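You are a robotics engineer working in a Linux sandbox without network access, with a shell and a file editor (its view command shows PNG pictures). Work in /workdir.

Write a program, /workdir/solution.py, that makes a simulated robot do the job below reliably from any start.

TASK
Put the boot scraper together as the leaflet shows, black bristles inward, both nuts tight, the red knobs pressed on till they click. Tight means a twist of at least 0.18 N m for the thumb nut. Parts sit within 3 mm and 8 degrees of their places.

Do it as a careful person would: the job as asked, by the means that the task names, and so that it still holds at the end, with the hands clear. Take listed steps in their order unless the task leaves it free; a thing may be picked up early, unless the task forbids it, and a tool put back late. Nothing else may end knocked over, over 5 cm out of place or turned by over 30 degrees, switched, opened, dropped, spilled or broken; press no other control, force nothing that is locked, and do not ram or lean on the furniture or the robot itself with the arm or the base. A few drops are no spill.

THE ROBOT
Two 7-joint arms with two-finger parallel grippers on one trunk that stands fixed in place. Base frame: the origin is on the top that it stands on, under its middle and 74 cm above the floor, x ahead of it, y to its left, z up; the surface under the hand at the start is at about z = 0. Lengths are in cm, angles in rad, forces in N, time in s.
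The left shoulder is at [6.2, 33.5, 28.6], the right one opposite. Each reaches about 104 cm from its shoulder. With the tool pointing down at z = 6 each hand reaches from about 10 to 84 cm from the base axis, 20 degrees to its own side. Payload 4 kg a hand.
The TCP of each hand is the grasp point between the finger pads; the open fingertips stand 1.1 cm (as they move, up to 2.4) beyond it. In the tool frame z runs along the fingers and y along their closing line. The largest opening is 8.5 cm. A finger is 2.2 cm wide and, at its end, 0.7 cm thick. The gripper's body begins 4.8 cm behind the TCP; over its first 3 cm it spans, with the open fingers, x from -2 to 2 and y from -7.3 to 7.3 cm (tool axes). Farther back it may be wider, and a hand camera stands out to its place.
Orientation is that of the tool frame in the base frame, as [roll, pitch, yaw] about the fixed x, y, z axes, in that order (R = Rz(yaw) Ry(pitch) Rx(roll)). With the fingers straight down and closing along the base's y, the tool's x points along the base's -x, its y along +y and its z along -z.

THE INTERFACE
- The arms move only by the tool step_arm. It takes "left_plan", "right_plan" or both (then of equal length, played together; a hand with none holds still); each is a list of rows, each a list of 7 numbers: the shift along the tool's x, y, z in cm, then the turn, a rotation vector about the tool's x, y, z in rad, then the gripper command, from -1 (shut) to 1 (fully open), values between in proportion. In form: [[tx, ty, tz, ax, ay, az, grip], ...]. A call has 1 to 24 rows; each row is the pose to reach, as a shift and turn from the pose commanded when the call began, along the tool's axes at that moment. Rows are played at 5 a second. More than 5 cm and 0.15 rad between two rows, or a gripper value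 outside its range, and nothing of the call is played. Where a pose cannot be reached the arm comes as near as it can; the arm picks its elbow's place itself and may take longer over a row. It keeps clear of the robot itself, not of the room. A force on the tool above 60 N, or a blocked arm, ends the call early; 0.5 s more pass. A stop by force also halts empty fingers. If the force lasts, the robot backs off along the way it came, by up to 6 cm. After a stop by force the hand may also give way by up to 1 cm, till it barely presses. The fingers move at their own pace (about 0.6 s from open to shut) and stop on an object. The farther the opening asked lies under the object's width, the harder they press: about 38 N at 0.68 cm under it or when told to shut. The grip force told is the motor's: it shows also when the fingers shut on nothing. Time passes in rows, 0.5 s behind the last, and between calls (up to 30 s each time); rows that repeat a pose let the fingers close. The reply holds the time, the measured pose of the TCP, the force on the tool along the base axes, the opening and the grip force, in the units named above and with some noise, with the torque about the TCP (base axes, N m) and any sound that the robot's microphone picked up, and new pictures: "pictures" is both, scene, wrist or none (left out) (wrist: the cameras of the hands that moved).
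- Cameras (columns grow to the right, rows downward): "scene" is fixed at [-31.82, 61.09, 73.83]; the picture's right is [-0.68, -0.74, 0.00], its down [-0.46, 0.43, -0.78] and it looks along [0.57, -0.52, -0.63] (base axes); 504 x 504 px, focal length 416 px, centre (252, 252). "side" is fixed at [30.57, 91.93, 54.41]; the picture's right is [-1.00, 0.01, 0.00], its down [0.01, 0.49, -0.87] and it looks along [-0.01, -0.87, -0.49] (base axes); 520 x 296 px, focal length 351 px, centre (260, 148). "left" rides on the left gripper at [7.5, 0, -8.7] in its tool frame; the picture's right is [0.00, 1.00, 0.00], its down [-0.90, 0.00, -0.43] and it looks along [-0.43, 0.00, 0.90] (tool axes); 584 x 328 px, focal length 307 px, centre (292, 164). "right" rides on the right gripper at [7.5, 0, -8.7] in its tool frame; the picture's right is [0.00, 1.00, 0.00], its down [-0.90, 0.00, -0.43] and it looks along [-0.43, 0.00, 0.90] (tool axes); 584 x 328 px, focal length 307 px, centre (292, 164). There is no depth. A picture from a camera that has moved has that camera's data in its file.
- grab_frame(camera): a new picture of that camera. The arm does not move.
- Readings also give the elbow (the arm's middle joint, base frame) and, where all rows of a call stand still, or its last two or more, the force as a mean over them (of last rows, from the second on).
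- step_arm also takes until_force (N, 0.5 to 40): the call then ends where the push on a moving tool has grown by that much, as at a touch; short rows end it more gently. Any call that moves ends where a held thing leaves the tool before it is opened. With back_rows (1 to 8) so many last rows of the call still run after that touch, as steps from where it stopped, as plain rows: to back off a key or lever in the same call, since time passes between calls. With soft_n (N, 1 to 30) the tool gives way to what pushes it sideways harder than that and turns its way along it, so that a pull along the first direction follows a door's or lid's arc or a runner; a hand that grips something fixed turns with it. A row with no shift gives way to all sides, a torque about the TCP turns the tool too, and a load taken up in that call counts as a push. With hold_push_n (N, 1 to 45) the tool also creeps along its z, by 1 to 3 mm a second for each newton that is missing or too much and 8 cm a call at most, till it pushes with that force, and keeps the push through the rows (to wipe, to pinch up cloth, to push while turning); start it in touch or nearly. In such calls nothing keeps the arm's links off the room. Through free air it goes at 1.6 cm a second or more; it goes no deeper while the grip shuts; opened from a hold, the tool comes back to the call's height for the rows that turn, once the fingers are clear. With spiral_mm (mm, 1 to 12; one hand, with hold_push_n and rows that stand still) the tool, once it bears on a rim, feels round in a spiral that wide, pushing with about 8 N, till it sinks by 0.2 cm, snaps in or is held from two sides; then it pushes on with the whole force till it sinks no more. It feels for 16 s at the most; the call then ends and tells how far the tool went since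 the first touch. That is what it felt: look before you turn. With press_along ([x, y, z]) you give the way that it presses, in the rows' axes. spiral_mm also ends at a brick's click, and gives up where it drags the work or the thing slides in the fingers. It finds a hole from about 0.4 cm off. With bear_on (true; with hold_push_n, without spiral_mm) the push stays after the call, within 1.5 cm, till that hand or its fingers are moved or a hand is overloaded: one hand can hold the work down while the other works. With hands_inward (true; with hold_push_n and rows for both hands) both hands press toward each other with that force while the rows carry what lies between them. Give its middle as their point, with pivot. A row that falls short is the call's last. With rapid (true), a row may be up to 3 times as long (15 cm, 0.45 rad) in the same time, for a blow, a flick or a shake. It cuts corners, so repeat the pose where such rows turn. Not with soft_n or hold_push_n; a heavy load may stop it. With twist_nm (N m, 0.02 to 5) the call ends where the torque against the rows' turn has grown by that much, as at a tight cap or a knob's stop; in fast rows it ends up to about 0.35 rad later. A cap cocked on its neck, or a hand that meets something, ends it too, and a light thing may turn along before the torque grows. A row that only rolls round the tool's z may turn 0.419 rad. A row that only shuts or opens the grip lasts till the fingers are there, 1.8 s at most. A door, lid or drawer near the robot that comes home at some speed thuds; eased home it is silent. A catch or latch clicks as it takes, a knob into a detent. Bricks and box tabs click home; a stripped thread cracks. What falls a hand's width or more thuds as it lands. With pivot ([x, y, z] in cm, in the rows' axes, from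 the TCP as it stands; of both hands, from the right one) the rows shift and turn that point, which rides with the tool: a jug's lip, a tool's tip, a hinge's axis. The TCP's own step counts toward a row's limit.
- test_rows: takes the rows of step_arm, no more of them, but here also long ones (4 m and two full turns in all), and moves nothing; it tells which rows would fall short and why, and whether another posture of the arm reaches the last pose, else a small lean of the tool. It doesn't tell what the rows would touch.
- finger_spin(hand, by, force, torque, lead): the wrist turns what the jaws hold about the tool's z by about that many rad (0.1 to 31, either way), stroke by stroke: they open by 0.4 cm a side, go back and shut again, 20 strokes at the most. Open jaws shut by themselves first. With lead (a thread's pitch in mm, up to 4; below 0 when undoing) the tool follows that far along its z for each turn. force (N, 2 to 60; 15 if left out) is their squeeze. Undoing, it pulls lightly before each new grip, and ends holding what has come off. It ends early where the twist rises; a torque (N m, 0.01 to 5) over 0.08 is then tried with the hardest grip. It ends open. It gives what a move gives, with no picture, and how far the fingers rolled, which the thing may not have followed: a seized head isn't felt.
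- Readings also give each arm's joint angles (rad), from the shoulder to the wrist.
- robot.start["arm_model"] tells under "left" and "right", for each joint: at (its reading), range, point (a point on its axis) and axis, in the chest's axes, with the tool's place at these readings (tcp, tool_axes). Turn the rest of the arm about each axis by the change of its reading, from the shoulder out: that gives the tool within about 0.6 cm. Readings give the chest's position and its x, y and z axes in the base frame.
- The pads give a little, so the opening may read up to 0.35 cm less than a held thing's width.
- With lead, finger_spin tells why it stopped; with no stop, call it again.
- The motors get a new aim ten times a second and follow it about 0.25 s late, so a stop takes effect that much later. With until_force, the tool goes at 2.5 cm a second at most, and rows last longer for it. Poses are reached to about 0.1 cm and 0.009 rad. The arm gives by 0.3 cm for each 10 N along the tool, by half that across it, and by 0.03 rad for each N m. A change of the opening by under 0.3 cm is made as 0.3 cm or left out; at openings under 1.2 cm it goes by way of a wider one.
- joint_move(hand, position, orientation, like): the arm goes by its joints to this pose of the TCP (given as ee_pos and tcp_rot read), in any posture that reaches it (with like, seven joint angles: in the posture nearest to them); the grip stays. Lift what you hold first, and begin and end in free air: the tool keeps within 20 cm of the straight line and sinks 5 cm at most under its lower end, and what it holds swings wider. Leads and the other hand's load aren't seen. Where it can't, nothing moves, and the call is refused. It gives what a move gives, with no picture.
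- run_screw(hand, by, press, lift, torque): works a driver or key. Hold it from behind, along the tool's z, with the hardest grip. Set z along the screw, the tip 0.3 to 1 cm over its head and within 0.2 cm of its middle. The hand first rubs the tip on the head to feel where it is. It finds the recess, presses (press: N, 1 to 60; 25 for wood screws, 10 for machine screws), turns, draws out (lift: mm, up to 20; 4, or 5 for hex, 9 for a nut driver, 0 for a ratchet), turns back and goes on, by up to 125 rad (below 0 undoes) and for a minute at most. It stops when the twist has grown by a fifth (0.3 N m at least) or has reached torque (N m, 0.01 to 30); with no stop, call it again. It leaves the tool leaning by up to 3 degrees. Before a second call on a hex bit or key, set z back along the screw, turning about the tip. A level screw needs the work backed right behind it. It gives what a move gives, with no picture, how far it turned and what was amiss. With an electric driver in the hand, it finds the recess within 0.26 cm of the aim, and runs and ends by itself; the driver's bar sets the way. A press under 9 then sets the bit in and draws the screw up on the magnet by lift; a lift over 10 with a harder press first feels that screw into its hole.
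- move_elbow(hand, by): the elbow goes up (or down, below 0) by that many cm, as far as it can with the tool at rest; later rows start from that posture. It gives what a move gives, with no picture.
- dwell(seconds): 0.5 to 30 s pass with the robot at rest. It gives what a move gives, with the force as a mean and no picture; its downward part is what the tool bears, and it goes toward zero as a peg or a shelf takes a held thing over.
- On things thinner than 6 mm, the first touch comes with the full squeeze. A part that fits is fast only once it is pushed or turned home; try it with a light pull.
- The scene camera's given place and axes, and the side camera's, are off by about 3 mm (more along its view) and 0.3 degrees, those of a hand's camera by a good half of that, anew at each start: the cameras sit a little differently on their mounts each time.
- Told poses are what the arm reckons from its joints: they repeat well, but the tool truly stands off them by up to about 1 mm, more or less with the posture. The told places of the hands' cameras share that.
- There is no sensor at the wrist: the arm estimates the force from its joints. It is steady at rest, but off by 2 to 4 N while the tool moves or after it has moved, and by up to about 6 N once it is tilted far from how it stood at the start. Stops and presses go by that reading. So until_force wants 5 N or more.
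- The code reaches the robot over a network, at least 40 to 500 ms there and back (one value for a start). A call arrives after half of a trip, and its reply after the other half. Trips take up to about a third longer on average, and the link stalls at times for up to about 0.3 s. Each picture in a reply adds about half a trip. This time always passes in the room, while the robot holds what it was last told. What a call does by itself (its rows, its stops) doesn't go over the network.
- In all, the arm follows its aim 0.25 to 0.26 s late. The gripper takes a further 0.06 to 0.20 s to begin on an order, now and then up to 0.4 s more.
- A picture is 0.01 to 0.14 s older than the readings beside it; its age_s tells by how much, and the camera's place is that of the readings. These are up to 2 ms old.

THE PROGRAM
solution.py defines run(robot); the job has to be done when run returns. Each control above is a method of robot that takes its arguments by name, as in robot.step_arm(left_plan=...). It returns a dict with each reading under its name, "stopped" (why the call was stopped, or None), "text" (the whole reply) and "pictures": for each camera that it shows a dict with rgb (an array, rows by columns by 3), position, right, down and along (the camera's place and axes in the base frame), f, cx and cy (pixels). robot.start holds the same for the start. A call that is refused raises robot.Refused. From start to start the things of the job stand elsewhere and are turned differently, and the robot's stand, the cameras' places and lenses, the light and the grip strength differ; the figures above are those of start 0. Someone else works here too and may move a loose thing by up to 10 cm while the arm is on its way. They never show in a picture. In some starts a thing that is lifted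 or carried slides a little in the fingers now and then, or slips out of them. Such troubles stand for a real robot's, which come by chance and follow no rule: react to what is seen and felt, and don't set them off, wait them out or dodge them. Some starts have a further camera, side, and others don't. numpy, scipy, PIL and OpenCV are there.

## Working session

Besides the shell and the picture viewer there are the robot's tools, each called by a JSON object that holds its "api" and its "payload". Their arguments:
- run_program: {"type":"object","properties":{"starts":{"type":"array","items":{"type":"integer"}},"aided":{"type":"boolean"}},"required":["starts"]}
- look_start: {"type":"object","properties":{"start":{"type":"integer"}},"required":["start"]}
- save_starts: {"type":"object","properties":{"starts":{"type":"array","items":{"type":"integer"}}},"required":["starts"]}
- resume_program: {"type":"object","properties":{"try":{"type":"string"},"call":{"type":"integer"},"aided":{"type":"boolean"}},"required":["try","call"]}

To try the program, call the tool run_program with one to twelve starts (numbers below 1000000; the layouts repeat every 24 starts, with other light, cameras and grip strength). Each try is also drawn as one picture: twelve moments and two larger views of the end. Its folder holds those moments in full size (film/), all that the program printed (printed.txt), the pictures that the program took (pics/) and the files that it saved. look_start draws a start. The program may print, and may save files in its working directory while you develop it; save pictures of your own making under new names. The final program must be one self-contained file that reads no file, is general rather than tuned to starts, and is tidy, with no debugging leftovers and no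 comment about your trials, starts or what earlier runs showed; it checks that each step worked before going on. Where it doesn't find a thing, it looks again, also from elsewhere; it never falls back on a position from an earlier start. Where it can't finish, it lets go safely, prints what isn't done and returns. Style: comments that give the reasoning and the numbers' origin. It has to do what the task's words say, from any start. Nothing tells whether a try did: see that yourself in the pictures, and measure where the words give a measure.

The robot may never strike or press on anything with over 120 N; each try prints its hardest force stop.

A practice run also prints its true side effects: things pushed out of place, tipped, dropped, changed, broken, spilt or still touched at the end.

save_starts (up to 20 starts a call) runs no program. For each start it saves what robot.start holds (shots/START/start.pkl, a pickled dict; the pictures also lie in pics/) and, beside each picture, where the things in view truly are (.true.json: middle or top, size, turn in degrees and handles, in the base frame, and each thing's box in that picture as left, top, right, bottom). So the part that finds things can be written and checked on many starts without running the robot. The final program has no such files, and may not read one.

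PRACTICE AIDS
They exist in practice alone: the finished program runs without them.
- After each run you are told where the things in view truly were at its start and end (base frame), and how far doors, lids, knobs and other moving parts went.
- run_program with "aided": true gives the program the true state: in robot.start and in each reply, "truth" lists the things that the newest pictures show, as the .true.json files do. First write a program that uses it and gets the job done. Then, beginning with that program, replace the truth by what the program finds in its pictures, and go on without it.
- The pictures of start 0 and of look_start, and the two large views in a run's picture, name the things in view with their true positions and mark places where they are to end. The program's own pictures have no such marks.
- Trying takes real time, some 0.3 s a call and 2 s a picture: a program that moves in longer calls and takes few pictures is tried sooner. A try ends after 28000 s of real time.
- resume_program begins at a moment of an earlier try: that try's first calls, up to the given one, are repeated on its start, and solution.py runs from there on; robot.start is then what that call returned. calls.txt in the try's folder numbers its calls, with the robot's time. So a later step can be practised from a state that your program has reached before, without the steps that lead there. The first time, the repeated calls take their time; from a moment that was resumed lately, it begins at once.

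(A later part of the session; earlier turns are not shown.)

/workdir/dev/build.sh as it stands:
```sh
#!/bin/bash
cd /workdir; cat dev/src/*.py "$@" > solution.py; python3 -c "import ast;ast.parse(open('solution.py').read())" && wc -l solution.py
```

{"api": "resume_program", "payload": {"try": "026_start246", "call": 760}}

```text
start 246: the program ran to its end; ended at 1518 s after 80 calls; force stops 0; side effects: none; picture: runs/027_start246/film.png
truly, at the start (base frame, cm): sole brush middle [13.7, 14.9, 3.0], turned -84.0 degrees; sole brush middle [27.0, 39.0, 3.4], turned -90.0 degrees; sole brush middle [27.0, 46.0, 3.4], turned -90.0 degrees; clamp bar middle [40.0, 38.0, 3.5], turned -90.0 degrees; clamp bar middle [45.5, 38.0, 3.5], turned 90.0 degrees; side brush middle [30.2, -12.5, 2.9], turned 180.0 degrees; side brush middle [35.1, -32.2, 2.9], turned 153.0 degrees; side brush middle [52.2, -20.8, 2.7], turned -43.0 degrees; side brush middle [47.7, -33.9, 2.7], turned -58.0 degrees; thumb nut middle [21.5, -10.0, 2.3], turned -90.0 degrees; red knob middle [15.8, -23.0, 1.6], turned -42.0 degrees; thumb nut middle [15.1, -31.3, 0.8], turned -56.0 degrees; red knob middle [23.2, -22.8, 2.3], turned 26.0 degrees; boot scraper leaflet middle [61.3, 11.0, 13.3], turned -90.0 degrees; boot scraper base middle [34.0, 11.0, 8.3], turned -90.0 degrees; boot scraper board middle [34.0, 11.0, 1.0], turned -90.0 degrees
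truly, at the end (base frame, cm): sole brush middle [34.1, 16.0, 4.6], turned -90.0 degrees; sole brush middle [34.1, 10.9, 4.6], turned -90.0 degrees; sole brush middle [34.1, 6.0, 4.6], turned -90.0 degrees; clamp bar middle [41.9, 10.9, 4.9], turned 90.0 degrees; clamp bar middle [26.1, 11.0, 4.9], turned -90.0 degrees; side brush middle [34.1, 21.9, 9.1], turned -90.0 degrees; side brush middle [34.0, 0.1, 9.1], turned 90.0 degrees; side brush middle [34.0, 21.8, 12.5], turned -91.0 degrees; side brush middle [34.0, 0.1, 12.5], turned 90.0 degrees; thumb nut middle [42.4, 11.0, 4.5], turned 164.0 degrees; red knob middle [34.0, -1.2, 15.4], turned 38.0 degrees; thumb nut middle [25.6, 11.0, 4.5], turned -51.0 degrees; red knob middle [34.1, 23.2, 15.4], turned -31.0 degrees; blue football shirt middle [31.6, 65.0, 4.2], its own corners (two of the hem, then the upper outer ends) [[25.2, 65.7, 0.6], [33.1, 67.4, 0.5], [34.4, 57.6, 3.0], [26.1, 70.1, 0.5]], the middle of its top edge [40.9, 59.0, 0.6], 15% lying open; small laundry basket middle [31.5, 64.5, 4.3], turned -90.0 degrees
The boot scraper is put together.
sim 1518 real 1874
```

```bash
cd /workdir && grep -v "step_\|joint \|view" runs/027_start246/log.txt | cut -c1-200 | head -40
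```

```text
1346.2 survey 
1387.9    survey -> base [34.11 10.86  0.  ] missing [0, 0, 0, 0, 0] cpu 21.2
1387.9 examine red knob at [-0.1 12.2 15.4] tilt 1
1409.8    examine -> red knob at [-0.1 12.3 15.3] tilt 1  cpu 1.1
1409.8 press 
1414.3    base_in -> [-0.07  0.08  0.    0.01 -0.06 -0.01] cpu 0.0
1430.3    press ->  cpu 0.2
1430.3 examine red knob at [-18.3 -34.    1.6] tilt 34
1448.1    examine -> red knob at [-18.3 -34.    1.5] tilt 33  cpu 1.1
1448.1 take red knob left slant 22 open +0.9 hold [-0.5   0.    3.16]
1477.2    in hand moved [-0.01 -0.03 -0.02] [-0.11 -0.6   0.03] 
1481.0 insert seat 12 left slant 14 open +1.4
1481.0    in hand moved [-0.06 -0.01 -0.01] [-0.13  2.8   0.02] 
1481.0    base_in -> [ 0.03  0.09 -0.04 -0.17 -0.09 -0.08] cpu 0.0
1483.0    in hand moved [ 0.03  0.05 -0.02] [-0.14  0.59  0.03] 
1483.0    base_in -> [ 0.02  0.09 -0.05  0.01 -0.13 -0.01] cpu 0.0
1487.9    insert -> True off [-0.03  0.2   0.01] cpu 0.7
1496.6    base_in -> [ 0.03  0.08 -0.04  0.07 -0.04 -0.08] cpu 0.0
1496.6    confirm -> True red knob  cpu 0.4
1496.6 press 
1501.0    base_in -> [ 0.05 -0.02 -0.03 -0.   -0.04  0.15] cpu 0.0
1510.6    press ->  cpu 0.1
1517.9 PRINT The boot scraper is put together.
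1517.9 PRINT sim 1518 real 1874
```

```bash
cd /workdir && dev/build.sh dev/log.py && du -sh runs && df -h /workdir | tail -1
```

```text
2365 solution.py
8.1G	runs
/dev/vda        252G  9.5G   72G  12% /
```

{"api": "run_program", "payload": {"starts": [480,481,482,483,484,485,486,487,488,489,490,491]}}

```text
start 480: the program ran to its end; ended at 1698 s after 887 calls; force stops 0; side effects: none; picture: runs/028_start480/film.png
truly, at the start (base frame, cm): sole brush middle [29.5, 38.4, 3.4], turned 104.0 degrees; sole brush middle [13.7, 33.9, 1.6], turned -174.0 degrees; sole brush middle [27.0, 46.0, 3.4], turned -90.0 degrees; clamp bar middle [40.0, 38.0, 3.5], turned -90.0 degrees; clamp bar middle [45.5, 38.0, 3.5], turned 90.0 degrees; side brush middle [31.1, -15.2, 2.9], turned -39.0 degrees; side brush middle [32.0, -31.8, 2.9], turned 157.0 degrees; side brush middle [41.7, -12.5, 2.9], turned 180.0 degrees; side brush middle [44.4, -25.9, 2.9], turned -142.0 degrees; thumb nut middle [12.5, -7.6, 0.8], turned 113.0 degrees; red knob middle [15.6, -21.9, 1.1], turned -69.0 degrees; thumb nut middle [12.2, -26.9, 0.8], turned -121.0 degrees; red knob middle [13.9, -12.6, 1.1], turned 131.0 degrees; blue football shirt middle [31.6, 65.0, 4.2], its own corners (two of the hem, then the upper outer ends) [[25.2, 65.7, 0.6], [33.1, 67.4, 0.5], [34.4, 57.6, 3.0], [26.1, 70.1, 0.5]], the middle of its top edge [40.9, 59.0, 0.6], 15% lying open; small laundry basket middle [31.5, 64.5, 4.3], turned -90.0 degrees
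truly, at the end (base frame, cm): sole brush middle [34.1, 11.0, 4.6], turned 90.0 degrees; sole brush middle [34.2, 15.9, 4.6], turned -90.0 degrees; sole brush middle [34.0, 5.9, 4.6], turned 90.0 degrees; clamp bar middle [42.0, 10.9, 4.9], turned 90.0 degrees; clamp bar middle [26.2, 10.9, 4.9], turned -90.0 degrees; side brush middle [34.0, 21.8, 12.5], turned -90.0 degrees; side brush middle [34.0, 0.1, 9.1], turned 91.0 degrees; side brush middle [34.0, 21.8, 9.1], turned -91.0 degrees; side brush middle [34.0, 0.1, 12.5], turned 90.0 degrees; thumb nut middle [25.7, 11.0, 4.5], turned 119.0 degrees; red knob middle [34.0, -1.2, 15.4], turned -57.0 degrees; thumb nut middle [42.5, 10.9, 4.5], turned -65.0 degrees; red knob middle [34.1, 23.2, 15.4], turned 57.0 degrees; blue football shirt middle [31.6, 65.0, 4.2], its own corners (two of the hem, then the upper outer ends) [[25.2, 65.7, 0.6], [33.1, 67.4, 0.5], [34.4, 57.6, 3.0], [26.1, 70.1, 0.5]], the middle of its top edge [40.9, 59.0, 0.6], 15% lying open; small laundry basket middle [31.5, 64.5, 4.3], turned -90.0 degrees
Setback: the fingers didn't shut on the sole brush.
The boot scraper is put together.
sim 1698 real 2250

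start 481: the program ran to its end; ended at 1639 s after 810 calls; force stops 0; side effects: none; picture: runs/028_start481/film.png
truly, at the start (base frame, cm): sole brush middle [56.7, 12.8, 3.4], turned -108.0 degrees; sole brush middle [81.5, 12.3, 3.4], turned 51.0 degrees; sole brush middle [70.7, 4.3, 3.4], turned 3.0 degrees; clamp bar middle [78.0, -10.0, 3.5], turned 180.0 degrees; clamp bar middle [78.0, -15.5, 3.5], turned 0.0 degrees; side brush middle [23.0, -0.9, 2.9], turned -178.0 degrees; side brush middle [13.5, -0.2, 2.9], turned 90.0 degrees; side brush middle [13.1, -22.3, 2.4], turned 88.0 degrees; side brush middle [11.3, -11.1, 2.9], turned -79.0 degrees; thumb nut middle [31.2, 7.8, 2.1], turned 166.0 degrees; red knob middle [19.9, 9.2, 2.3], turned -7.0 degrees; thumb nut middle [12.9, 12.1, 2.0], turned -171.0 degrees; red knob middle [9.4, 16.7, 1.1], turned -131.0 degrees; boot scraper leaflet middle [51.0, -31.3, 13.3], turned 180.0 degrees; boot scraper base middle [51.0, -4.0, 8.3], turned 180.0 degrees; boot scraper board middle [51.0, -4.0, 1.0], turned 180.0 degrees
truly, at the end (base frame, cm): sole brush middle [56.0, -3.9, 4.6], turned 0.0 degrees; sole brush middle [50.9, -4.1, 4.6], turned 0.0 degrees; sole brush middle [45.9, -3.9, 4.6], turned 0.0 degrees; clamp bar middle [50.9, -11.9, 4.9], turned 0.0 degrees; clamp bar middle [51.0, 4.0, 4.9], turned 180.0 degrees; side brush middle [61.9, -4.0, 9.1], turned -180.0 degrees; side brush middle [61.8, -4.0, 12.5], turned 180.0 degrees; side brush middle [40.0, -4.0, 12.5], turned 0.0 degrees; side brush middle [40.1, -4.0, 9.1], turned 0.0 degrees; thumb nut middle [51.0, 4.4, 4.5], turned 120.0 degrees; red knob middle [63.2, -4.0, 15.4], turned 4.0 degrees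; thumb nut middle [51.0, -12.4, 4.5], turned 106.0 degrees; red knob middle [38.8, -4.0, 15.4], turned -136.0 degrees; boot scraper leaflet middle [51.0, -31.3, 13.3], turned 180.0 degrees
The boot scraper is put together.
sim 1639 real 2295

start 482: the program ran to its end; ended at 1539 s after 828 calls; force stops 0; side effects: none; picture: runs/028_start482/film.png
truly, at the start (base frame, cm): sole brush middle [23.1, 31.6, 3.4], turned -113.0 degrees; sole brush middle [27.0, 39.0, 3.4], turned -90.0 degrees; sole brush middle [27.0, 46.0, 3.4], turned -90.0 degrees; clamp bar middle [40.0, 38.0, 3.5], turned -90.0 degrees; clamp bar middle [45.5, 38.0, 3.5], turned 90.0 degrees; side brush middle [30.2, -12.5, 2.9], turned -180.0 degrees; side brush middle [38.2, -26.0, 2.9], turned -53.0 degrees; side brush middle [41.7, -12.5, 2.9], turned -180.0 degrees; side brush middle [48.6, -17.4, 2.9], turned 4.0 degrees; thumb nut middle [19.3, -34.1, 1.1], turned 137.0 degrees; red knob middle [12.3, -18.5, 1.1], turned -154.0 degrees; thumb nut middle [16.1, -12.8, 1.3], turned -35.0 degrees; red knob middle [23.8, -15.0, 2.3], turned -170.0 degrees; boot scraper leaflet middle [61.3, 11.0, 13.3], turned -90.0 degrees; boot scraper base middle [34.0, 11.0, 8.3], turned -90.0 degrees; boot scraper board middle [34.0, 11.0, 1.0], turned -90.0 degrees
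truly, at the end (base frame, cm): sole brush middle [34.0, 11.0, 4.6], turned -90.0 degrees; sole brush middle [34.1, 16.0, 4.6], turned -90.0 degrees; sole brush middle [34.1, 6.0, 4.6], turned -90.0 degrees; clamp bar middle [26.1, 11.1, 4.9], turned -90.0 degrees; clamp bar middle [42.0, 11.1, 4.9], turned 90.0 degrees; side brush middle [34.0, 0.1, 9.1], turned 90.0 degrees; side brush middle [34.0, 21.9, 12.5], turned -90.0 degrees; side brush middle [34.0, 0.2, 12.5], turned 90.0 degrees; side brush middle [34.0, 22.0, 9.1], turned -90.0 degrees; thumb nut middle [25.6, 11.0, 4.5], turned 176.0 degrees; red knob middle [34.0, -1.2, 15.4], turned -147.0 degrees; blue football shirt middle [31.6, 65.0, 4.2], its own corners (two of the hem, then the upper outer ends) [[25.2, 65.7, 0.6], [33.1, 67.4, 0.5], [34.4, 57.6, 3.0], [26.1, 70.1, 0.5]], the middle of its top edge [40.9, 59.0, 0.6], 15% lying open; small laundry basket middle [31.5, 64.5, 4.3], turned -90.0 degrees
Setback: something has been moved.
The boot scraper is put together.
sim 1539 real 2162

start 483: the program ran to its end; ended at 1467 s after 814 calls; force stops 0; side effects: none; picture: runs/028_start483/film.png
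truly, at the start (base frame, cm): sole brush middle [23.6, 34.9, 3.4], turned -88.0 degrees; sole brush middle [19.8, 44.3, 3.4], turned 89.0 degrees; sole brush middle [27.0, 51.0, 3.4], turned -90.0 degrees; clamp bar middle [39.9, 43.0, 3.5], turned -90.0 degrees; clamp bar middle [45.5, 43.0, 3.5], turned 90.0 degrees; side brush middle [30.2, -7.5, 2.9], turned -180.0 degrees; side brush middle [32.2, -21.2, 2.9], turned 123.0 degrees; side brush middle [40.7, -7.9, 2.9], turned 73.0 degrees; side brush middle [45.2, -24.9, 2.9], turned 152.0 degrees; thumb nut middle [18.7, -1.3, 2.0], turned 143.0 degrees; red knob middle [20.8, -22.0, 2.3], turned -166.0 degrees; thumb nut middle [13.9, -23.4, 0.8], turned -10.0 degrees; red knob middle [19.5, -10.6, 2.3], turned 48.0 degrees; boot scraper base middle [34.0, 16.0, 8.3], turned -90.0 degrees; boot scraper board middle [34.0, 16.0, 1.0], turned -90.0 degrees; boot scraper leaflet middle [61.3, 16.0, 13.3], turned -90.0 degrees
truly, at the end (base frame, cm): sole brush middle [34.0, 10.9, 4.6], turned -90.0 degrees; sole brush middle [34.1, 16.0, 4.6], turned 90.0 degrees; sole brush middle [34.1, 21.0, 4.6], turned -90.0 degrees; clamp bar middle [26.1, 16.0, 4.9], turned -90.0 degrees; clamp bar middle [41.9, 15.9, 4.9], turned 90.0 degrees; side brush middle [34.0, 5.1, 9.1], turned 90.0 degrees; side brush middle [34.0, 26.9, 12.5], turned -90.0 degrees; side brush middle [34.0, 5.1, 12.5], turned 90.0 degrees; side brush middle [34.1, 26.9, 9.1], turned -90.0 degrees; thumb nut middle [25.6, 16.0, 4.5], turned 161.0 degrees; red knob middle [34.0, 28.2, 15.4], turned -59.0 degrees; thumb nut middle [42.4, 16.0, 4.5], turned -7.0 degrees; red knob middle [34.0, 3.8, 15.4], turned 58.0 degrees; blue football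 shirt middle [31.6, 70.0, 4.2], its own corners (two of the hem, then the upper outer ends) [[25.2, 70.7, 0.6], [33.1, 72.4, 0.5], [34.4, 62.6, 3.0], [26.0, 75.1, 0.5]], the middle of its top edge [40.8, 64.0, 0.6], 15% lying open; small laundry basket middle [31.5, 69.5, 4.3], turned -90.0 degrees
Setback: a red knob slipped from the fingers.
The boot scraper is put together.
sim 1467 real 2159

start 484: the program ran to its end; ended at 1544 s after 821 calls; force stops 0; side effects: none; picture: runs/028_start484/film.png
truly, at the start (base frame, cm): sole brush middle [27.0, 22.0, 3.4], turned -90.0 degrees; sole brush middle [27.0, 29.0, 3.4], turned -90.0 degrees; sole brush middle [27.0, 36.0, 3.4], turned -90.0 degrees; clamp bar middle [39.9, 28.0, 3.5], turned -90.0 degrees; clamp bar middle [45.5, 28.0, 3.5], turned 90.0 degrees; side brush middle [30.2, -22.5, 2.9], turned -180.0 degrees; side brush middle [32.4, -39.7, 2.9], turned -15.0 degrees; side brush middle [40.3, -25.9, 2.9], turned -77.0 degrees; side brush middle [48.1, -36.0, 2.9], turned -87.0 degrees; thumb nut middle [17.7, -20.0, 2.0], turned -113.0 degrees; red knob middle [23.8, -33.0, 2.3], turned 17.0 degrees; thumb nut middle [16.0, -30.6, 1.3], turned -3.0 degrees; red knob middle [18.5, -26.1, 2.3], turned 91.0 degrees; boot scraper leaflet middle [61.3, 1.0, 13.3], turned -90.0 degrees; boot scraper base middle [34.0, 1.0, 8.3], turned -90.0 degrees; boot scraper board middle [34.0, 1.0, 1.0], turned -90.0 degrees
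truly, at the end (base frame, cm): sole brush middle [33.9, 1.1, 4.6], turned -90.0 degrees; sole brush middle [34.0, -3.9, 4.6], turned -90.0 degrees; sole brush middle [33.9, 6.0, 4.6], turned -90.0 degrees; clamp bar middle [26.1, 1.0, 4.9], turned -90.0 degrees; clamp bar middle [41.9, 1.0, 4.9], turned 90.0 degrees; side brush middle [34.0, 12.0, 9.1], turned -90.0 degrees; side brush middle [33.9, -9.8, 12.5], turned 89.0 degrees; side brush middle [33.9, -9.8, 9.1], turned 90.0 degrees; side brush middle [33.9, 11.9, 12.5], turned -90.0 degrees; thumb nut middle [42.4, 1.1, 4.5], turned -49.0 degrees; red knob middle [34.0, 13.3, 15.4], turned -3.0 degrees; thumb nut middle [25.6, 1.1, 4.5], turned -63.0 degrees; red knob middle [34.0, -11.1, 15.4], turned 133.0 degrees; blue football shirt middle [31.6, 55.0, 4.2], its own corners (two of the hem, then the upper outer ends) [[25.2, 55.7, 0.6], [33.1, 57.4, 0.5], [34.4, 47.6, 3.0], [26.0, 60.1, 0.5]], the middle of its top edge [40.8, 49.0, 0.6], 15% lying open; small laundry basket middle [31.5, 54.5, 4.3], turned -90.0 degrees
Setback: a sole brush slipped from the fingers.
The boot scraper is put together.
sim 1544 real 2279

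start 485: the program ran to its end; ended at 1400 s after 830 calls; force stops 0; side effects: none; picture: runs/028_start485/film.png
truly, at the start (base frame, cm): sole brush middle [18.0, 3.2, 3.4], turned 168.0 degrees; sole brush middle [27.0, 29.0, 3.4], turned -90.0 degrees; sole brush middle [27.0, 36.0, 3.4], turned -90.0 degrees; clamp bar middle [39.9, 28.0, 3.5], turned -90.0 degrees; clamp bar middle [45.5, 28.0, 3.5], turned 90.0 degrees; side brush middle [33.4, -22.4, 2.9], turned 176.0 degrees; side brush middle [35.5, -38.3, 2.9], turned -178.0 degrees; side brush middle [45.9, -30.1, 2.9], turned -147.0 degrees; side brush middle [47.9, -41.4, 2.9], turned 79.0 degrees; thumb nut middle [14.9, -18.5, 0.8], turned -46.0 degrees; red knob middle [12.3, -38.0, 1.1], turned -101.0 degrees; thumb nut middle [20.9, -22.5, 2.0], turned 84.0 degrees; red knob middle [14.6, -28.5, 1.3], turned -80.0 degrees; boot scraper leaflet middle [61.3, 1.0, 13.3], turned -90.0 degrees; boot scraper base middle [34.0, 1.0, 8.3], turned -90.0 degrees; boot scraper board middle [34.0, 1.0, 1.0], turned -90.0 degrees
truly, at the end (base frame, cm): sole brush middle [34.0, 1.1, 4.6], turned 90.0 degrees; sole brush middle [34.1, 6.0, 4.6], turned -90.0 degrees; sole brush middle [34.0, -3.9, 4.6], turned -90.0 degrees; clamp bar middle [26.1, 1.1, 4.9], turned -90.0 degrees; clamp bar middle [42.0, 1.1, 4.9], turned 90.0 degrees; side brush middle [34.0, 11.9, 12.5], turned -90.0 degrees; side brush middle [34.0, -9.8, 12.5], turned 90.0 degrees; side brush middle [34.0, -9.8, 9.1], turned 90.0 degrees; side brush middle [34.0, 12.0, 9.1], turned -90.0 degrees; thumb nut middle [42.4, 1.1, 4.5], turned -38.0 degrees; red knob middle [34.0, 13.3, 15.4], turned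 -16.0 degrees; thumb nut middle [25.6, 1.1, 4.5], turned 11.0 degrees; red knob middle [34.0, -11.1, 15.4], turned 170.0 degrees; blue football shirt middle [31.6, 55.0, 4.2], its own corners (two of the hem, then the upper outer ends) [[25.2, 55.7, 0.6], [33.1, 57.4, 0.5], [34.4, 47.6, 3.0], [26.0, 60.1, 0.5]], the middle of its top edge [40.8, 49.0, 0.6], 15% lying open; small laundry basket middle [31.5, 54.5, 4.3], turned -90.0 degrees
The boot scraper is put together.
sim 1400 real 1945

start 486: the program ran to its end; ended at 1454 s after 799 calls; force stops 0; side effects: none; picture: runs/028_start486/film.png
truly, at the start (base frame, cm): sole brush middle [13.6, 14.9, 3.0], turned -84.0 degrees; sole brush middle [27.0, 39.0, 3.4], turned -90.0 degrees; sole brush middle [27.0, 46.0, 3.4], turned -90.0 degrees; clamp bar middle [39.9, 38.0, 3.5], turned -90.0 degrees; clamp bar middle [45.5, 38.0, 3.5], turned 90.0 degrees; side brush middle [30.2, -12.5, 2.9], turned -180.0 degrees; side brush middle [35.2, -32.2, 2.9], turned 153.0 degrees; side brush middle [52.2, -20.8, 2.7], turned -43.0 degrees; side brush middle [47.7, -33.9, 2.7], turned -58.0 degrees; thumb nut middle [21.5, -10.0, 2.3], turned -90.0 degrees; red knob middle [15.8, -23.0, 1.6], turned -42.0 degrees; thumb nut middle [15.1, -31.3, 0.8], turned -56.0 degrees; red knob middle [23.2, -22.8, 2.3], turned 26.0 degrees; boot scraper leaflet middle [61.3, 11.0, 13.3], turned -90.0 degrees; boot scraper base middle [34.0, 11.0, 8.3], turned -90.0 degrees; boot scraper board middle [34.0, 11.0, 1.0], turned -90.0 degrees
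truly, at the end (base frame, cm): sole brush middle [33.9, 16.0, 4.6], turned -90.0 degrees; sole brush middle [34.0, 5.9, 4.6], turned -90.0 degrees; sole brush middle [34.0, 10.9, 4.6], turned -90.0 degrees; clamp bar middle [42.0, 10.9, 4.9], turned 90.0 degrees; clamp bar middle [26.1, 10.9, 4.9], turned -90.0 degrees; side brush middle [34.1, 0.1, 9.1], turned 90.0 degrees; side brush middle [34.0, 21.9, 9.1], turned -90.0 degrees; side brush middle [34.0, 21.8, 12.5], turned -90.0 degrees; side brush middle [34.0, 0.0, 12.5], turned 90.0 degrees; thumb nut middle [25.6, 10.9, 4.5], turned -84.0 degrees; red knob middle [34.0, -1.3, 15.4], turned 39.0 degrees; thumb nut middle [42.4, 10.9, 4.5], turned -60.0 degrees; red knob middle [34.0, 23.1, 15.4], turned -25.0 degrees; blue football shirt middle [31.6, 65.0, 4.2], its own corners (two of the hem, then the upper outer ends) [[25.2, 65.7, 0.6], [33.1, 67.4, 0.5], [34.4, 57.6, 3.0], [26.0, 70.1, 0.5]], the middle of its top edge [40.8, 59.0, 0.6], 15% lying open; small laundry basket middle [31.5, 64.5, 4.3], turned -90.0 degrees
The boot scraper is put together.
sim 1454 real 2204

start 487: the program ran to its end; ended at 1549 s after 857 calls; force stops 0; side effects: none; picture: runs/028_start487/film.png
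truly, at the start (base frame, cm): sole brush middle [15.6, -19.6, 3.1], turned 167.0 degrees; sole brush middle [29.4, 6.1, 3.4], turned 88.0 degrees; sole brush middle [27.4, 0.2, 3.4], turned 86.0 degrees; clamp bar middle [39.9, 8.0, 3.5], turned -90.0 degrees; clamp bar middle [45.5, 8.0, 3.5], turned 90.0 degrees; side brush middle [39.1, -41.2, 2.9], turned 72.0 degrees; side brush middle [33.9, -58.0, 2.9], turned -13.0 degrees; side brush middle [48.4, -52.3, 2.9], turned -177.0 degrees; side brush middle [41.7, -56.5, 2.9], turned -180.0 degrees; thumb nut middle [14.8, -35.7, 0.8], turned -124.0 degrees; red knob middle [23.6, -58.3, 2.3], turned 159.0 degrees; thumb nut middle [18.1, -61.7, 2.0], turned -141.0 degrees; red knob middle [13.0, -60.4, 1.1], turned 130.0 degrees; boot scraper leaflet middle [61.3, -19.0, 13.3], turned -90.0 degrees; boot scraper base middle [34.0, -19.0, 8.3], turned -90.0 degrees; boot scraper board middle [34.0, -19.0, 1.0], turned -90.0 degrees
truly, at the end (base frame, cm): sole brush middle [34.1, -14.0, 4.6], turned 90.0 degrees; sole brush middle [34.1, -18.9, 4.6], turned -90.0 degrees; sole brush middle [34.1, -23.9, 4.6], turned 90.0 degrees; clamp bar middle [41.9, -19.0, 4.9], turned 90.0 degrees; clamp bar middle [26.1, -18.9, 4.9], turned -90.0 degrees; side brush middle [34.0, -29.9, 9.1], turned 90.0 degrees; side brush middle [34.1, -29.8, 12.5], turned 90.0 degrees; side brush middle [34.0, -8.1, 12.5], turned -90.0 degrees; side brush middle [34.0, -8.0, 9.1], turned -90.0 degrees; thumb nut middle [42.4, -18.9, 4.5], turned -169.0 degrees; red knob middle [34.0, -6.7, 15.4], turned -40.0 degrees; thumb nut middle [25.6, -18.9, 4.5], turned -43.0 degrees; red knob middle [34.0, -31.1, 15.4], turned 172.0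 degrees
Setback: something has been moved.
Setback: the fingers didn't shut on the side brush.
The boot scraper is put together.
sim 1549 real 2215

start 488: the program ran to its end; ended at 1594 s after 833 calls; force stops 0; side effects: none; picture: runs/028_start488/film.png
truly, at the start (base frame, cm): sole brush middle [22.0, 37.0, 3.4], turned -90.0 degrees; sole brush middle [22.0, 44.0, 3.4], turned -90.0 degrees; sole brush middle [22.1, 49.8, 3.4], turned -90.0 degrees; clamp bar middle [34.9, 43.0, 3.5], turned -90.0 degrees; clamp bar middle [40.5, 43.0, 3.5], turned 90.0 degrees; side brush middle [25.2, -7.5, 2.9], turned -180.0 degrees; side brush middle [25.2, -21.5, 2.9], turned -180.0 degrees; side brush middle [46.4, -9.4, 2.8], turned 93.0 degrees; side brush middle [33.3, -19.3, 2.9], turned 20.0 degrees; thumb nut middle [12.2, -1.5, 2.0], turned -72.0 degrees; red knob middle [13.8, -25.6, 2.3], turned 141.0 degrees; thumb nut middle [15.6, -6.3, 2.0], turned -113.0 degrees; red knob middle [7.7, -21.8, 1.1], turned -102.0 degrees; boot scraper base middle [29.0, 16.0, 8.3], turned -90.0 degrees; boot scraper leaflet middle [56.3, 16.0, 13.3], turned -90.0 degrees; boot scraper board middle [29.0, 16.0, 1.0], turned -90.0 degrees
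truly, at the end (base frame, cm): sole brush middle [29.1, 16.1, 4.6], turned -90.0 degrees; sole brush middle [29.0, 11.0, 4.6], turned -90.0 degrees; sole brush middle [29.0, 21.0, 4.6], turned -90.0 degrees; clamp bar middle [21.1, 16.1, 4.9], turned -90.0 degrees; clamp bar middle [36.9, 15.9, 4.9], turned 90.0 degrees; side brush middle [29.0, 26.9, 12.5], turned -90.0 degrees; side brush middle [29.0, 5.2, 9.1], turned 90.0 degrees; side brush middle [28.9, 5.1, 12.5], turned 90.0 degrees; side brush middle [29.0, 27.0, 9.1], turned -90.0 degrees; thumb nut middle [37.4, 16.0, 4.5], turned -71.0 degrees; red knob middle [29.0, 28.2, 15.4], turned 91.0 degrees; thumb nut middle [20.6, 16.0, 4.5], turned -25.0 degrees; red knob middle [29.0, 3.8, 15.4], turned -106.0 degrees; blue football shirt middle [26.6, 70.0, 4.2], its own corners (two of the hem, then the upper outer ends) [[20.2, 70.7, 0.6], [28.1, 72.4, 0.5], [29.4, 62.6, 3.0], [21.0, 75.1, 0.5]], the middle of its top edge [35.8, 64.0, 0.6], 15% lying open; small laundry basket middle [26.5, 69.5, 4.3], turned -90.0 degrees
Setback: something has been moved.
The boot scraper is put together.
sim 1594 real 2351

start 489: the program ran to its end; ended at 1329 s after 777 calls; force stops 0; side effects: none; picture: runs/028_start489/film.png
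truly, at the start (base frame, cm): sole brush middle [27.0, 32.0, 3.4], turned -90.0 degrees; sole brush middle [27.0, 39.0, 3.4], turned -90.0 degrees; sole brush middle [21.6, 44.6, 3.4], turned -94.0 degrees; clamp bar middle [39.9, 38.0, 3.5], turned -90.0 degrees; clamp bar middle [45.5, 38.0, 3.5], turned 90.0 degrees; side brush middle [30.2, -12.5, 2.9], turned -180.0 degrees; side brush middle [30.2, -26.5, 2.9], turned -180.0 degrees; side brush middle [40.6, -14.7, 2.9], turned -170.0 degrees; side brush middle [39.7, -28.3, 2.9], turned 36.0 degrees; thumb nut middle [18.4, -7.3, 2.0], turned 30.0 degrees; red knob middle [23.6, -15.0, 2.3], turned 145.0 degrees; thumb nut middle [12.9, -26.0, 0.8], turned 27.0 degrees; red knob middle [13.6, -11.6, 1.1], turned 173.0 degrees; boot scraper base middle [34.0, 11.0, 8.3], turned -90.0 degrees; blue football shirt middle [31.6, 65.0, 4.2], its own corners (two of the hem, then the upper outer ends) [[25.2, 65.7, 0.6], [33.1, 67.4, 0.5], [34.4, 57.6, 3.0], [26.0, 70.1, 0.5]], the middle of its top edge [40.8, 59.0, 0.6], 15% lying open; boot scraper board middle [34.0, 11.0, 1.0], turned -90.0 degrees
truly, at the end (base frame, cm): sole brush middle [34.1, 6.0, 4.6], turned -91.0 degrees; sole brush middle [34.1, 11.0, 4.6], turned -90.0 degrees; sole brush middle [34.1, 16.0, 4.6], turned -90.0 degrees; clamp bar middle [41.9, 11.1, 4.9], turned 90.0 degrees; clamp bar middle [26.1, 11.1, 4.9], turned -90.0 degrees; side brush middle [34.0, 21.9, 12.5], turned -90.0 degrees; side brush middle [34.0, 0.1, 12.5], turned 90.0 degrees; side brush middle [34.0, 0.2, 9.1], turned 90.0 degrees; side brush middle [34.1, 21.9, 9.1], turned -91.0 degrees; thumb nut middle [42.4, 11.0, 4.5], turned 19.0 degrees; red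 knob middle [34.0, 23.2, 15.4], turned -112.0 degrees; thumb nut middle [25.6, 11.0, 4.5], turned -47.0 degrees; red knob middle [34.0, -1.2, 15.4], turned -162.0 degrees; blue football shirt middle [31.6, 65.0, 4.2], its own corners (two of the hem, then the upper outer ends) [[25.2, 65.7, 0.6], [33.1, 67.4, 0.5], [34.4, 57.6, 3.0], [26.0, 70.1, 0.5]], the middle of its top edge [40.8, 59.0, 0.6], 15% lying open; small laundry basket middle [31.5, 64.5, 4.3], turned -90.0 degrees
The boot scraper is put together.
sim 1329 real 1870

start 490: the program ran to its end; ended at 1991 s after 893 calls; force stops 0; side effects: none; picture: runs/028_start490/film.png
truly, at the start (base frame, cm): sole brush middle [28.6, 25.2, 3.4], turned 93.0 degrees; sole brush middle [12.9, 14.9, 2.2], turned -167.0 degrees; sole brush middle [19.8, 35.9, 3.4], turned -113.0 degrees; clamp bar middle [39.9, 28.0, 3.5], turned -90.0 degrees; clamp bar middle [45.5, 28.0, 3.5], turned 90.0 degrees; side brush middle [49.9, -28.7, 2.9], turned -20.0 degrees; side brush middle [34.3, -32.1, 2.9], turned 29.0 degrees; side brush middle [32.4, -21.0, 2.9], turned -88.0 degrees; side brush middle [46.3, -40.1, 2.9], turned -82.0 degrees; thumb nut middle [12.4, -17.3, 0.8], turned 159.0 degrees; red knob middle [24.5, -29.6, 2.3], turned 50.0 degrees; thumb nut middle [22.2, -37.6, 2.0], turned -121.0 degrees; red knob middle [14.9, -25.2, 1.1], turned 42.0 degrees; boot scraper leaflet middle [61.3, 1.0, 13.3], turned -90.0 degrees; boot scraper base middle [34.0, 1.0, 8.3], turned -90.0 degrees; boot scraper board middle [34.0, 1.0, 1.0], turned -90.0 degrees
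truly, at the end (base frame, cm): sole brush middle [34.1, -4.0, 4.6], turned 90.0 degrees; sole brush middle [34.1, 6.1, 4.6], turned -90.0 degrees; sole brush middle [34.1, 1.0, 4.6], turned -90.0 degrees; clamp bar middle [26.1, 1.1, 4.9], turned -90.0 degrees; clamp bar middle [41.9, 1.0, 4.9], turned 90.0 degrees; side brush middle [49.9, -28.7, 2.9], turned -20.0 degrees; side brush middle [34.2, -32.0, 2.9], turned 29.0 degrees; side brush middle [32.4, -21.0, 2.9], turned -88.0 degrees; side brush middle [46.3, -40.1, 2.9], turned -82.0 degrees; thumb nut middle [25.5, 1.0, 4.5], turned 42.0 degrees; red knob middle [24.5, -29.6, 2.3], turned 50.0 degrees; thumb nut middle [42.4, 1.0, 4.5], turned -80.0 degrees; red knob middle [14.9, -25.2, 1.1], turned 42.0 degrees; blue football shirt middle [31.6, 55.0, 4.2], its own corners (two of the hem, then the upper outer ends) [[25.2, 55.7, 0.6], [33.1, 57.4, 0.5], [34.4, 47.6, 3.0], [26.0, 60.1, 0.5]], the middle of its top edge [40.8, 49.0, 0.6], 15% lying open; small laundry basket middle [31.5, 54.5, 4.3], turned -90.0 degrees
Setback: a sole brush slipped from the fingers.
Setback: a thumb nut slipped from the fingers.
Setback: no thumb nut can be grasped.
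Setback: no thumb nut can be grasped.
Setback: no thumb nut can be grasped.
Setback: a thumb nut doesn't sit in its place.
Setback: a thumb nut doesn't sit in its place.
Setback: a thumb nut doesn't sit in its place.
Setback: a thumb nut doesn't sit in its place.
Setback: a thumb nut doesn't sit in its place.
Setback: a thumb nut doesn't sit in its place.
Setback: a thumb nut doesn't sit in its place.
Setback: a thumb nut doesn't sit in its place.
Not done: put on a thumb nut, put on a side brush, put on a side brush, put on a side brush, put on a side brush, put on a red knob, put on a red knob.
sim 1991 real 2432

start 491: the program ran to its end; ended at 1565 s after 882 calls; force stops 0; side effects: none; picture: runs/028_start491/film.png
truly, at the start (base frame, cm): sole brush middle [12.4, 0.2, 3.4], turned -178.0 degrees; sole brush middle [18.6, 20.7, 3.4], turned 102.0 degrees; sole brush middle [22.0, 36.0, 3.4], turned -90.0 degrees; clamp bar middle [34.9, 28.0, 3.5], turned -90.0 degrees; clamp bar middle [40.5, 28.0, 3.5], turned 90.0 degrees; side brush middle [25.2, -22.5, 2.9], turned -180.0 degrees; side brush middle [25.2, -36.5, 2.9], turned -180.0 degrees; side brush middle [36.8, -28.9, 2.9], turned -164.0 degrees; side brush middle [36.3, -44.0, 2.7], turned 41.0 degrees; thumb nut middle [7.6, -18.9, 0.8], turned -145.0 degrees; red knob middle [12.7, -40.5, 2.3], turned -122.0 degrees; thumb nut middle [9.7, -24.6, 0.8], turned -160.0 degrees; red knob middle [20.0, -39.4, 2.3], turned -177.0 degrees; boot scraper leaflet middle [56.3, 1.0, 13.3], turned -90.0 degrees; boot scraper base middle [29.0, 1.0, 8.3], turned -90.0 degrees; boot scraper board middle [29.0, 1.0, 1.0], turned -90.0 degrees
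truly, at the end (base frame, cm): sole brush middle [29.0, 6.0, 4.6], turned -91.0 degrees; sole brush middle [28.9, -4.0, 4.6], turned -90.0 degrees; sole brush middle [29.1, 1.0, 4.6], turned -90.0 degrees; clamp bar middle [21.1, 1.0, 4.9], turned -90.0 degrees; clamp bar middle [36.9, 0.9, 4.9], turned 90.0 degrees; side brush middle [29.1, -9.9, 12.5], turned 90.0 degrees; side brush middle [29.0, -9.9, 9.1], turned 90.0 degrees; side brush middle [29.0, 11.9, 9.1], turned -90.0 degrees; side brush middle [29.1, 11.8, 12.5], turned -90.0 degrees; thumb nut middle [20.6, 1.0, 4.5], turned -170.0 degrees; red knob middle [29.1, 13.2, 15.4], turned 13.0 degrees; thumb nut middle [37.4, 1.0, 4.5], turned 152.0 degrees; red knob middle [29.0, -11.2, 15.4], turned 161.0 degrees; blue football shirt middle [26.6, 55.0, 4.2], its own corners (two of the hem, then the upper outer ends) [[20.2, 55.7, 0.6], [28.1, 57.4, 0.5], [29.4, 47.6, 3.0], [21.0, 60.1, 0.5]], the middle of its top edge [35.8, 49.0, 0.6], 15% lying open; small laundry basket middle [26.5, 54.5, 4.3], turned -90.0 degrees
Setback: a side brush slipped from the fingers.
Setback: a red knob slipped from the fingers.
The boot scraper is put together.
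sim 1565 real 2313
```

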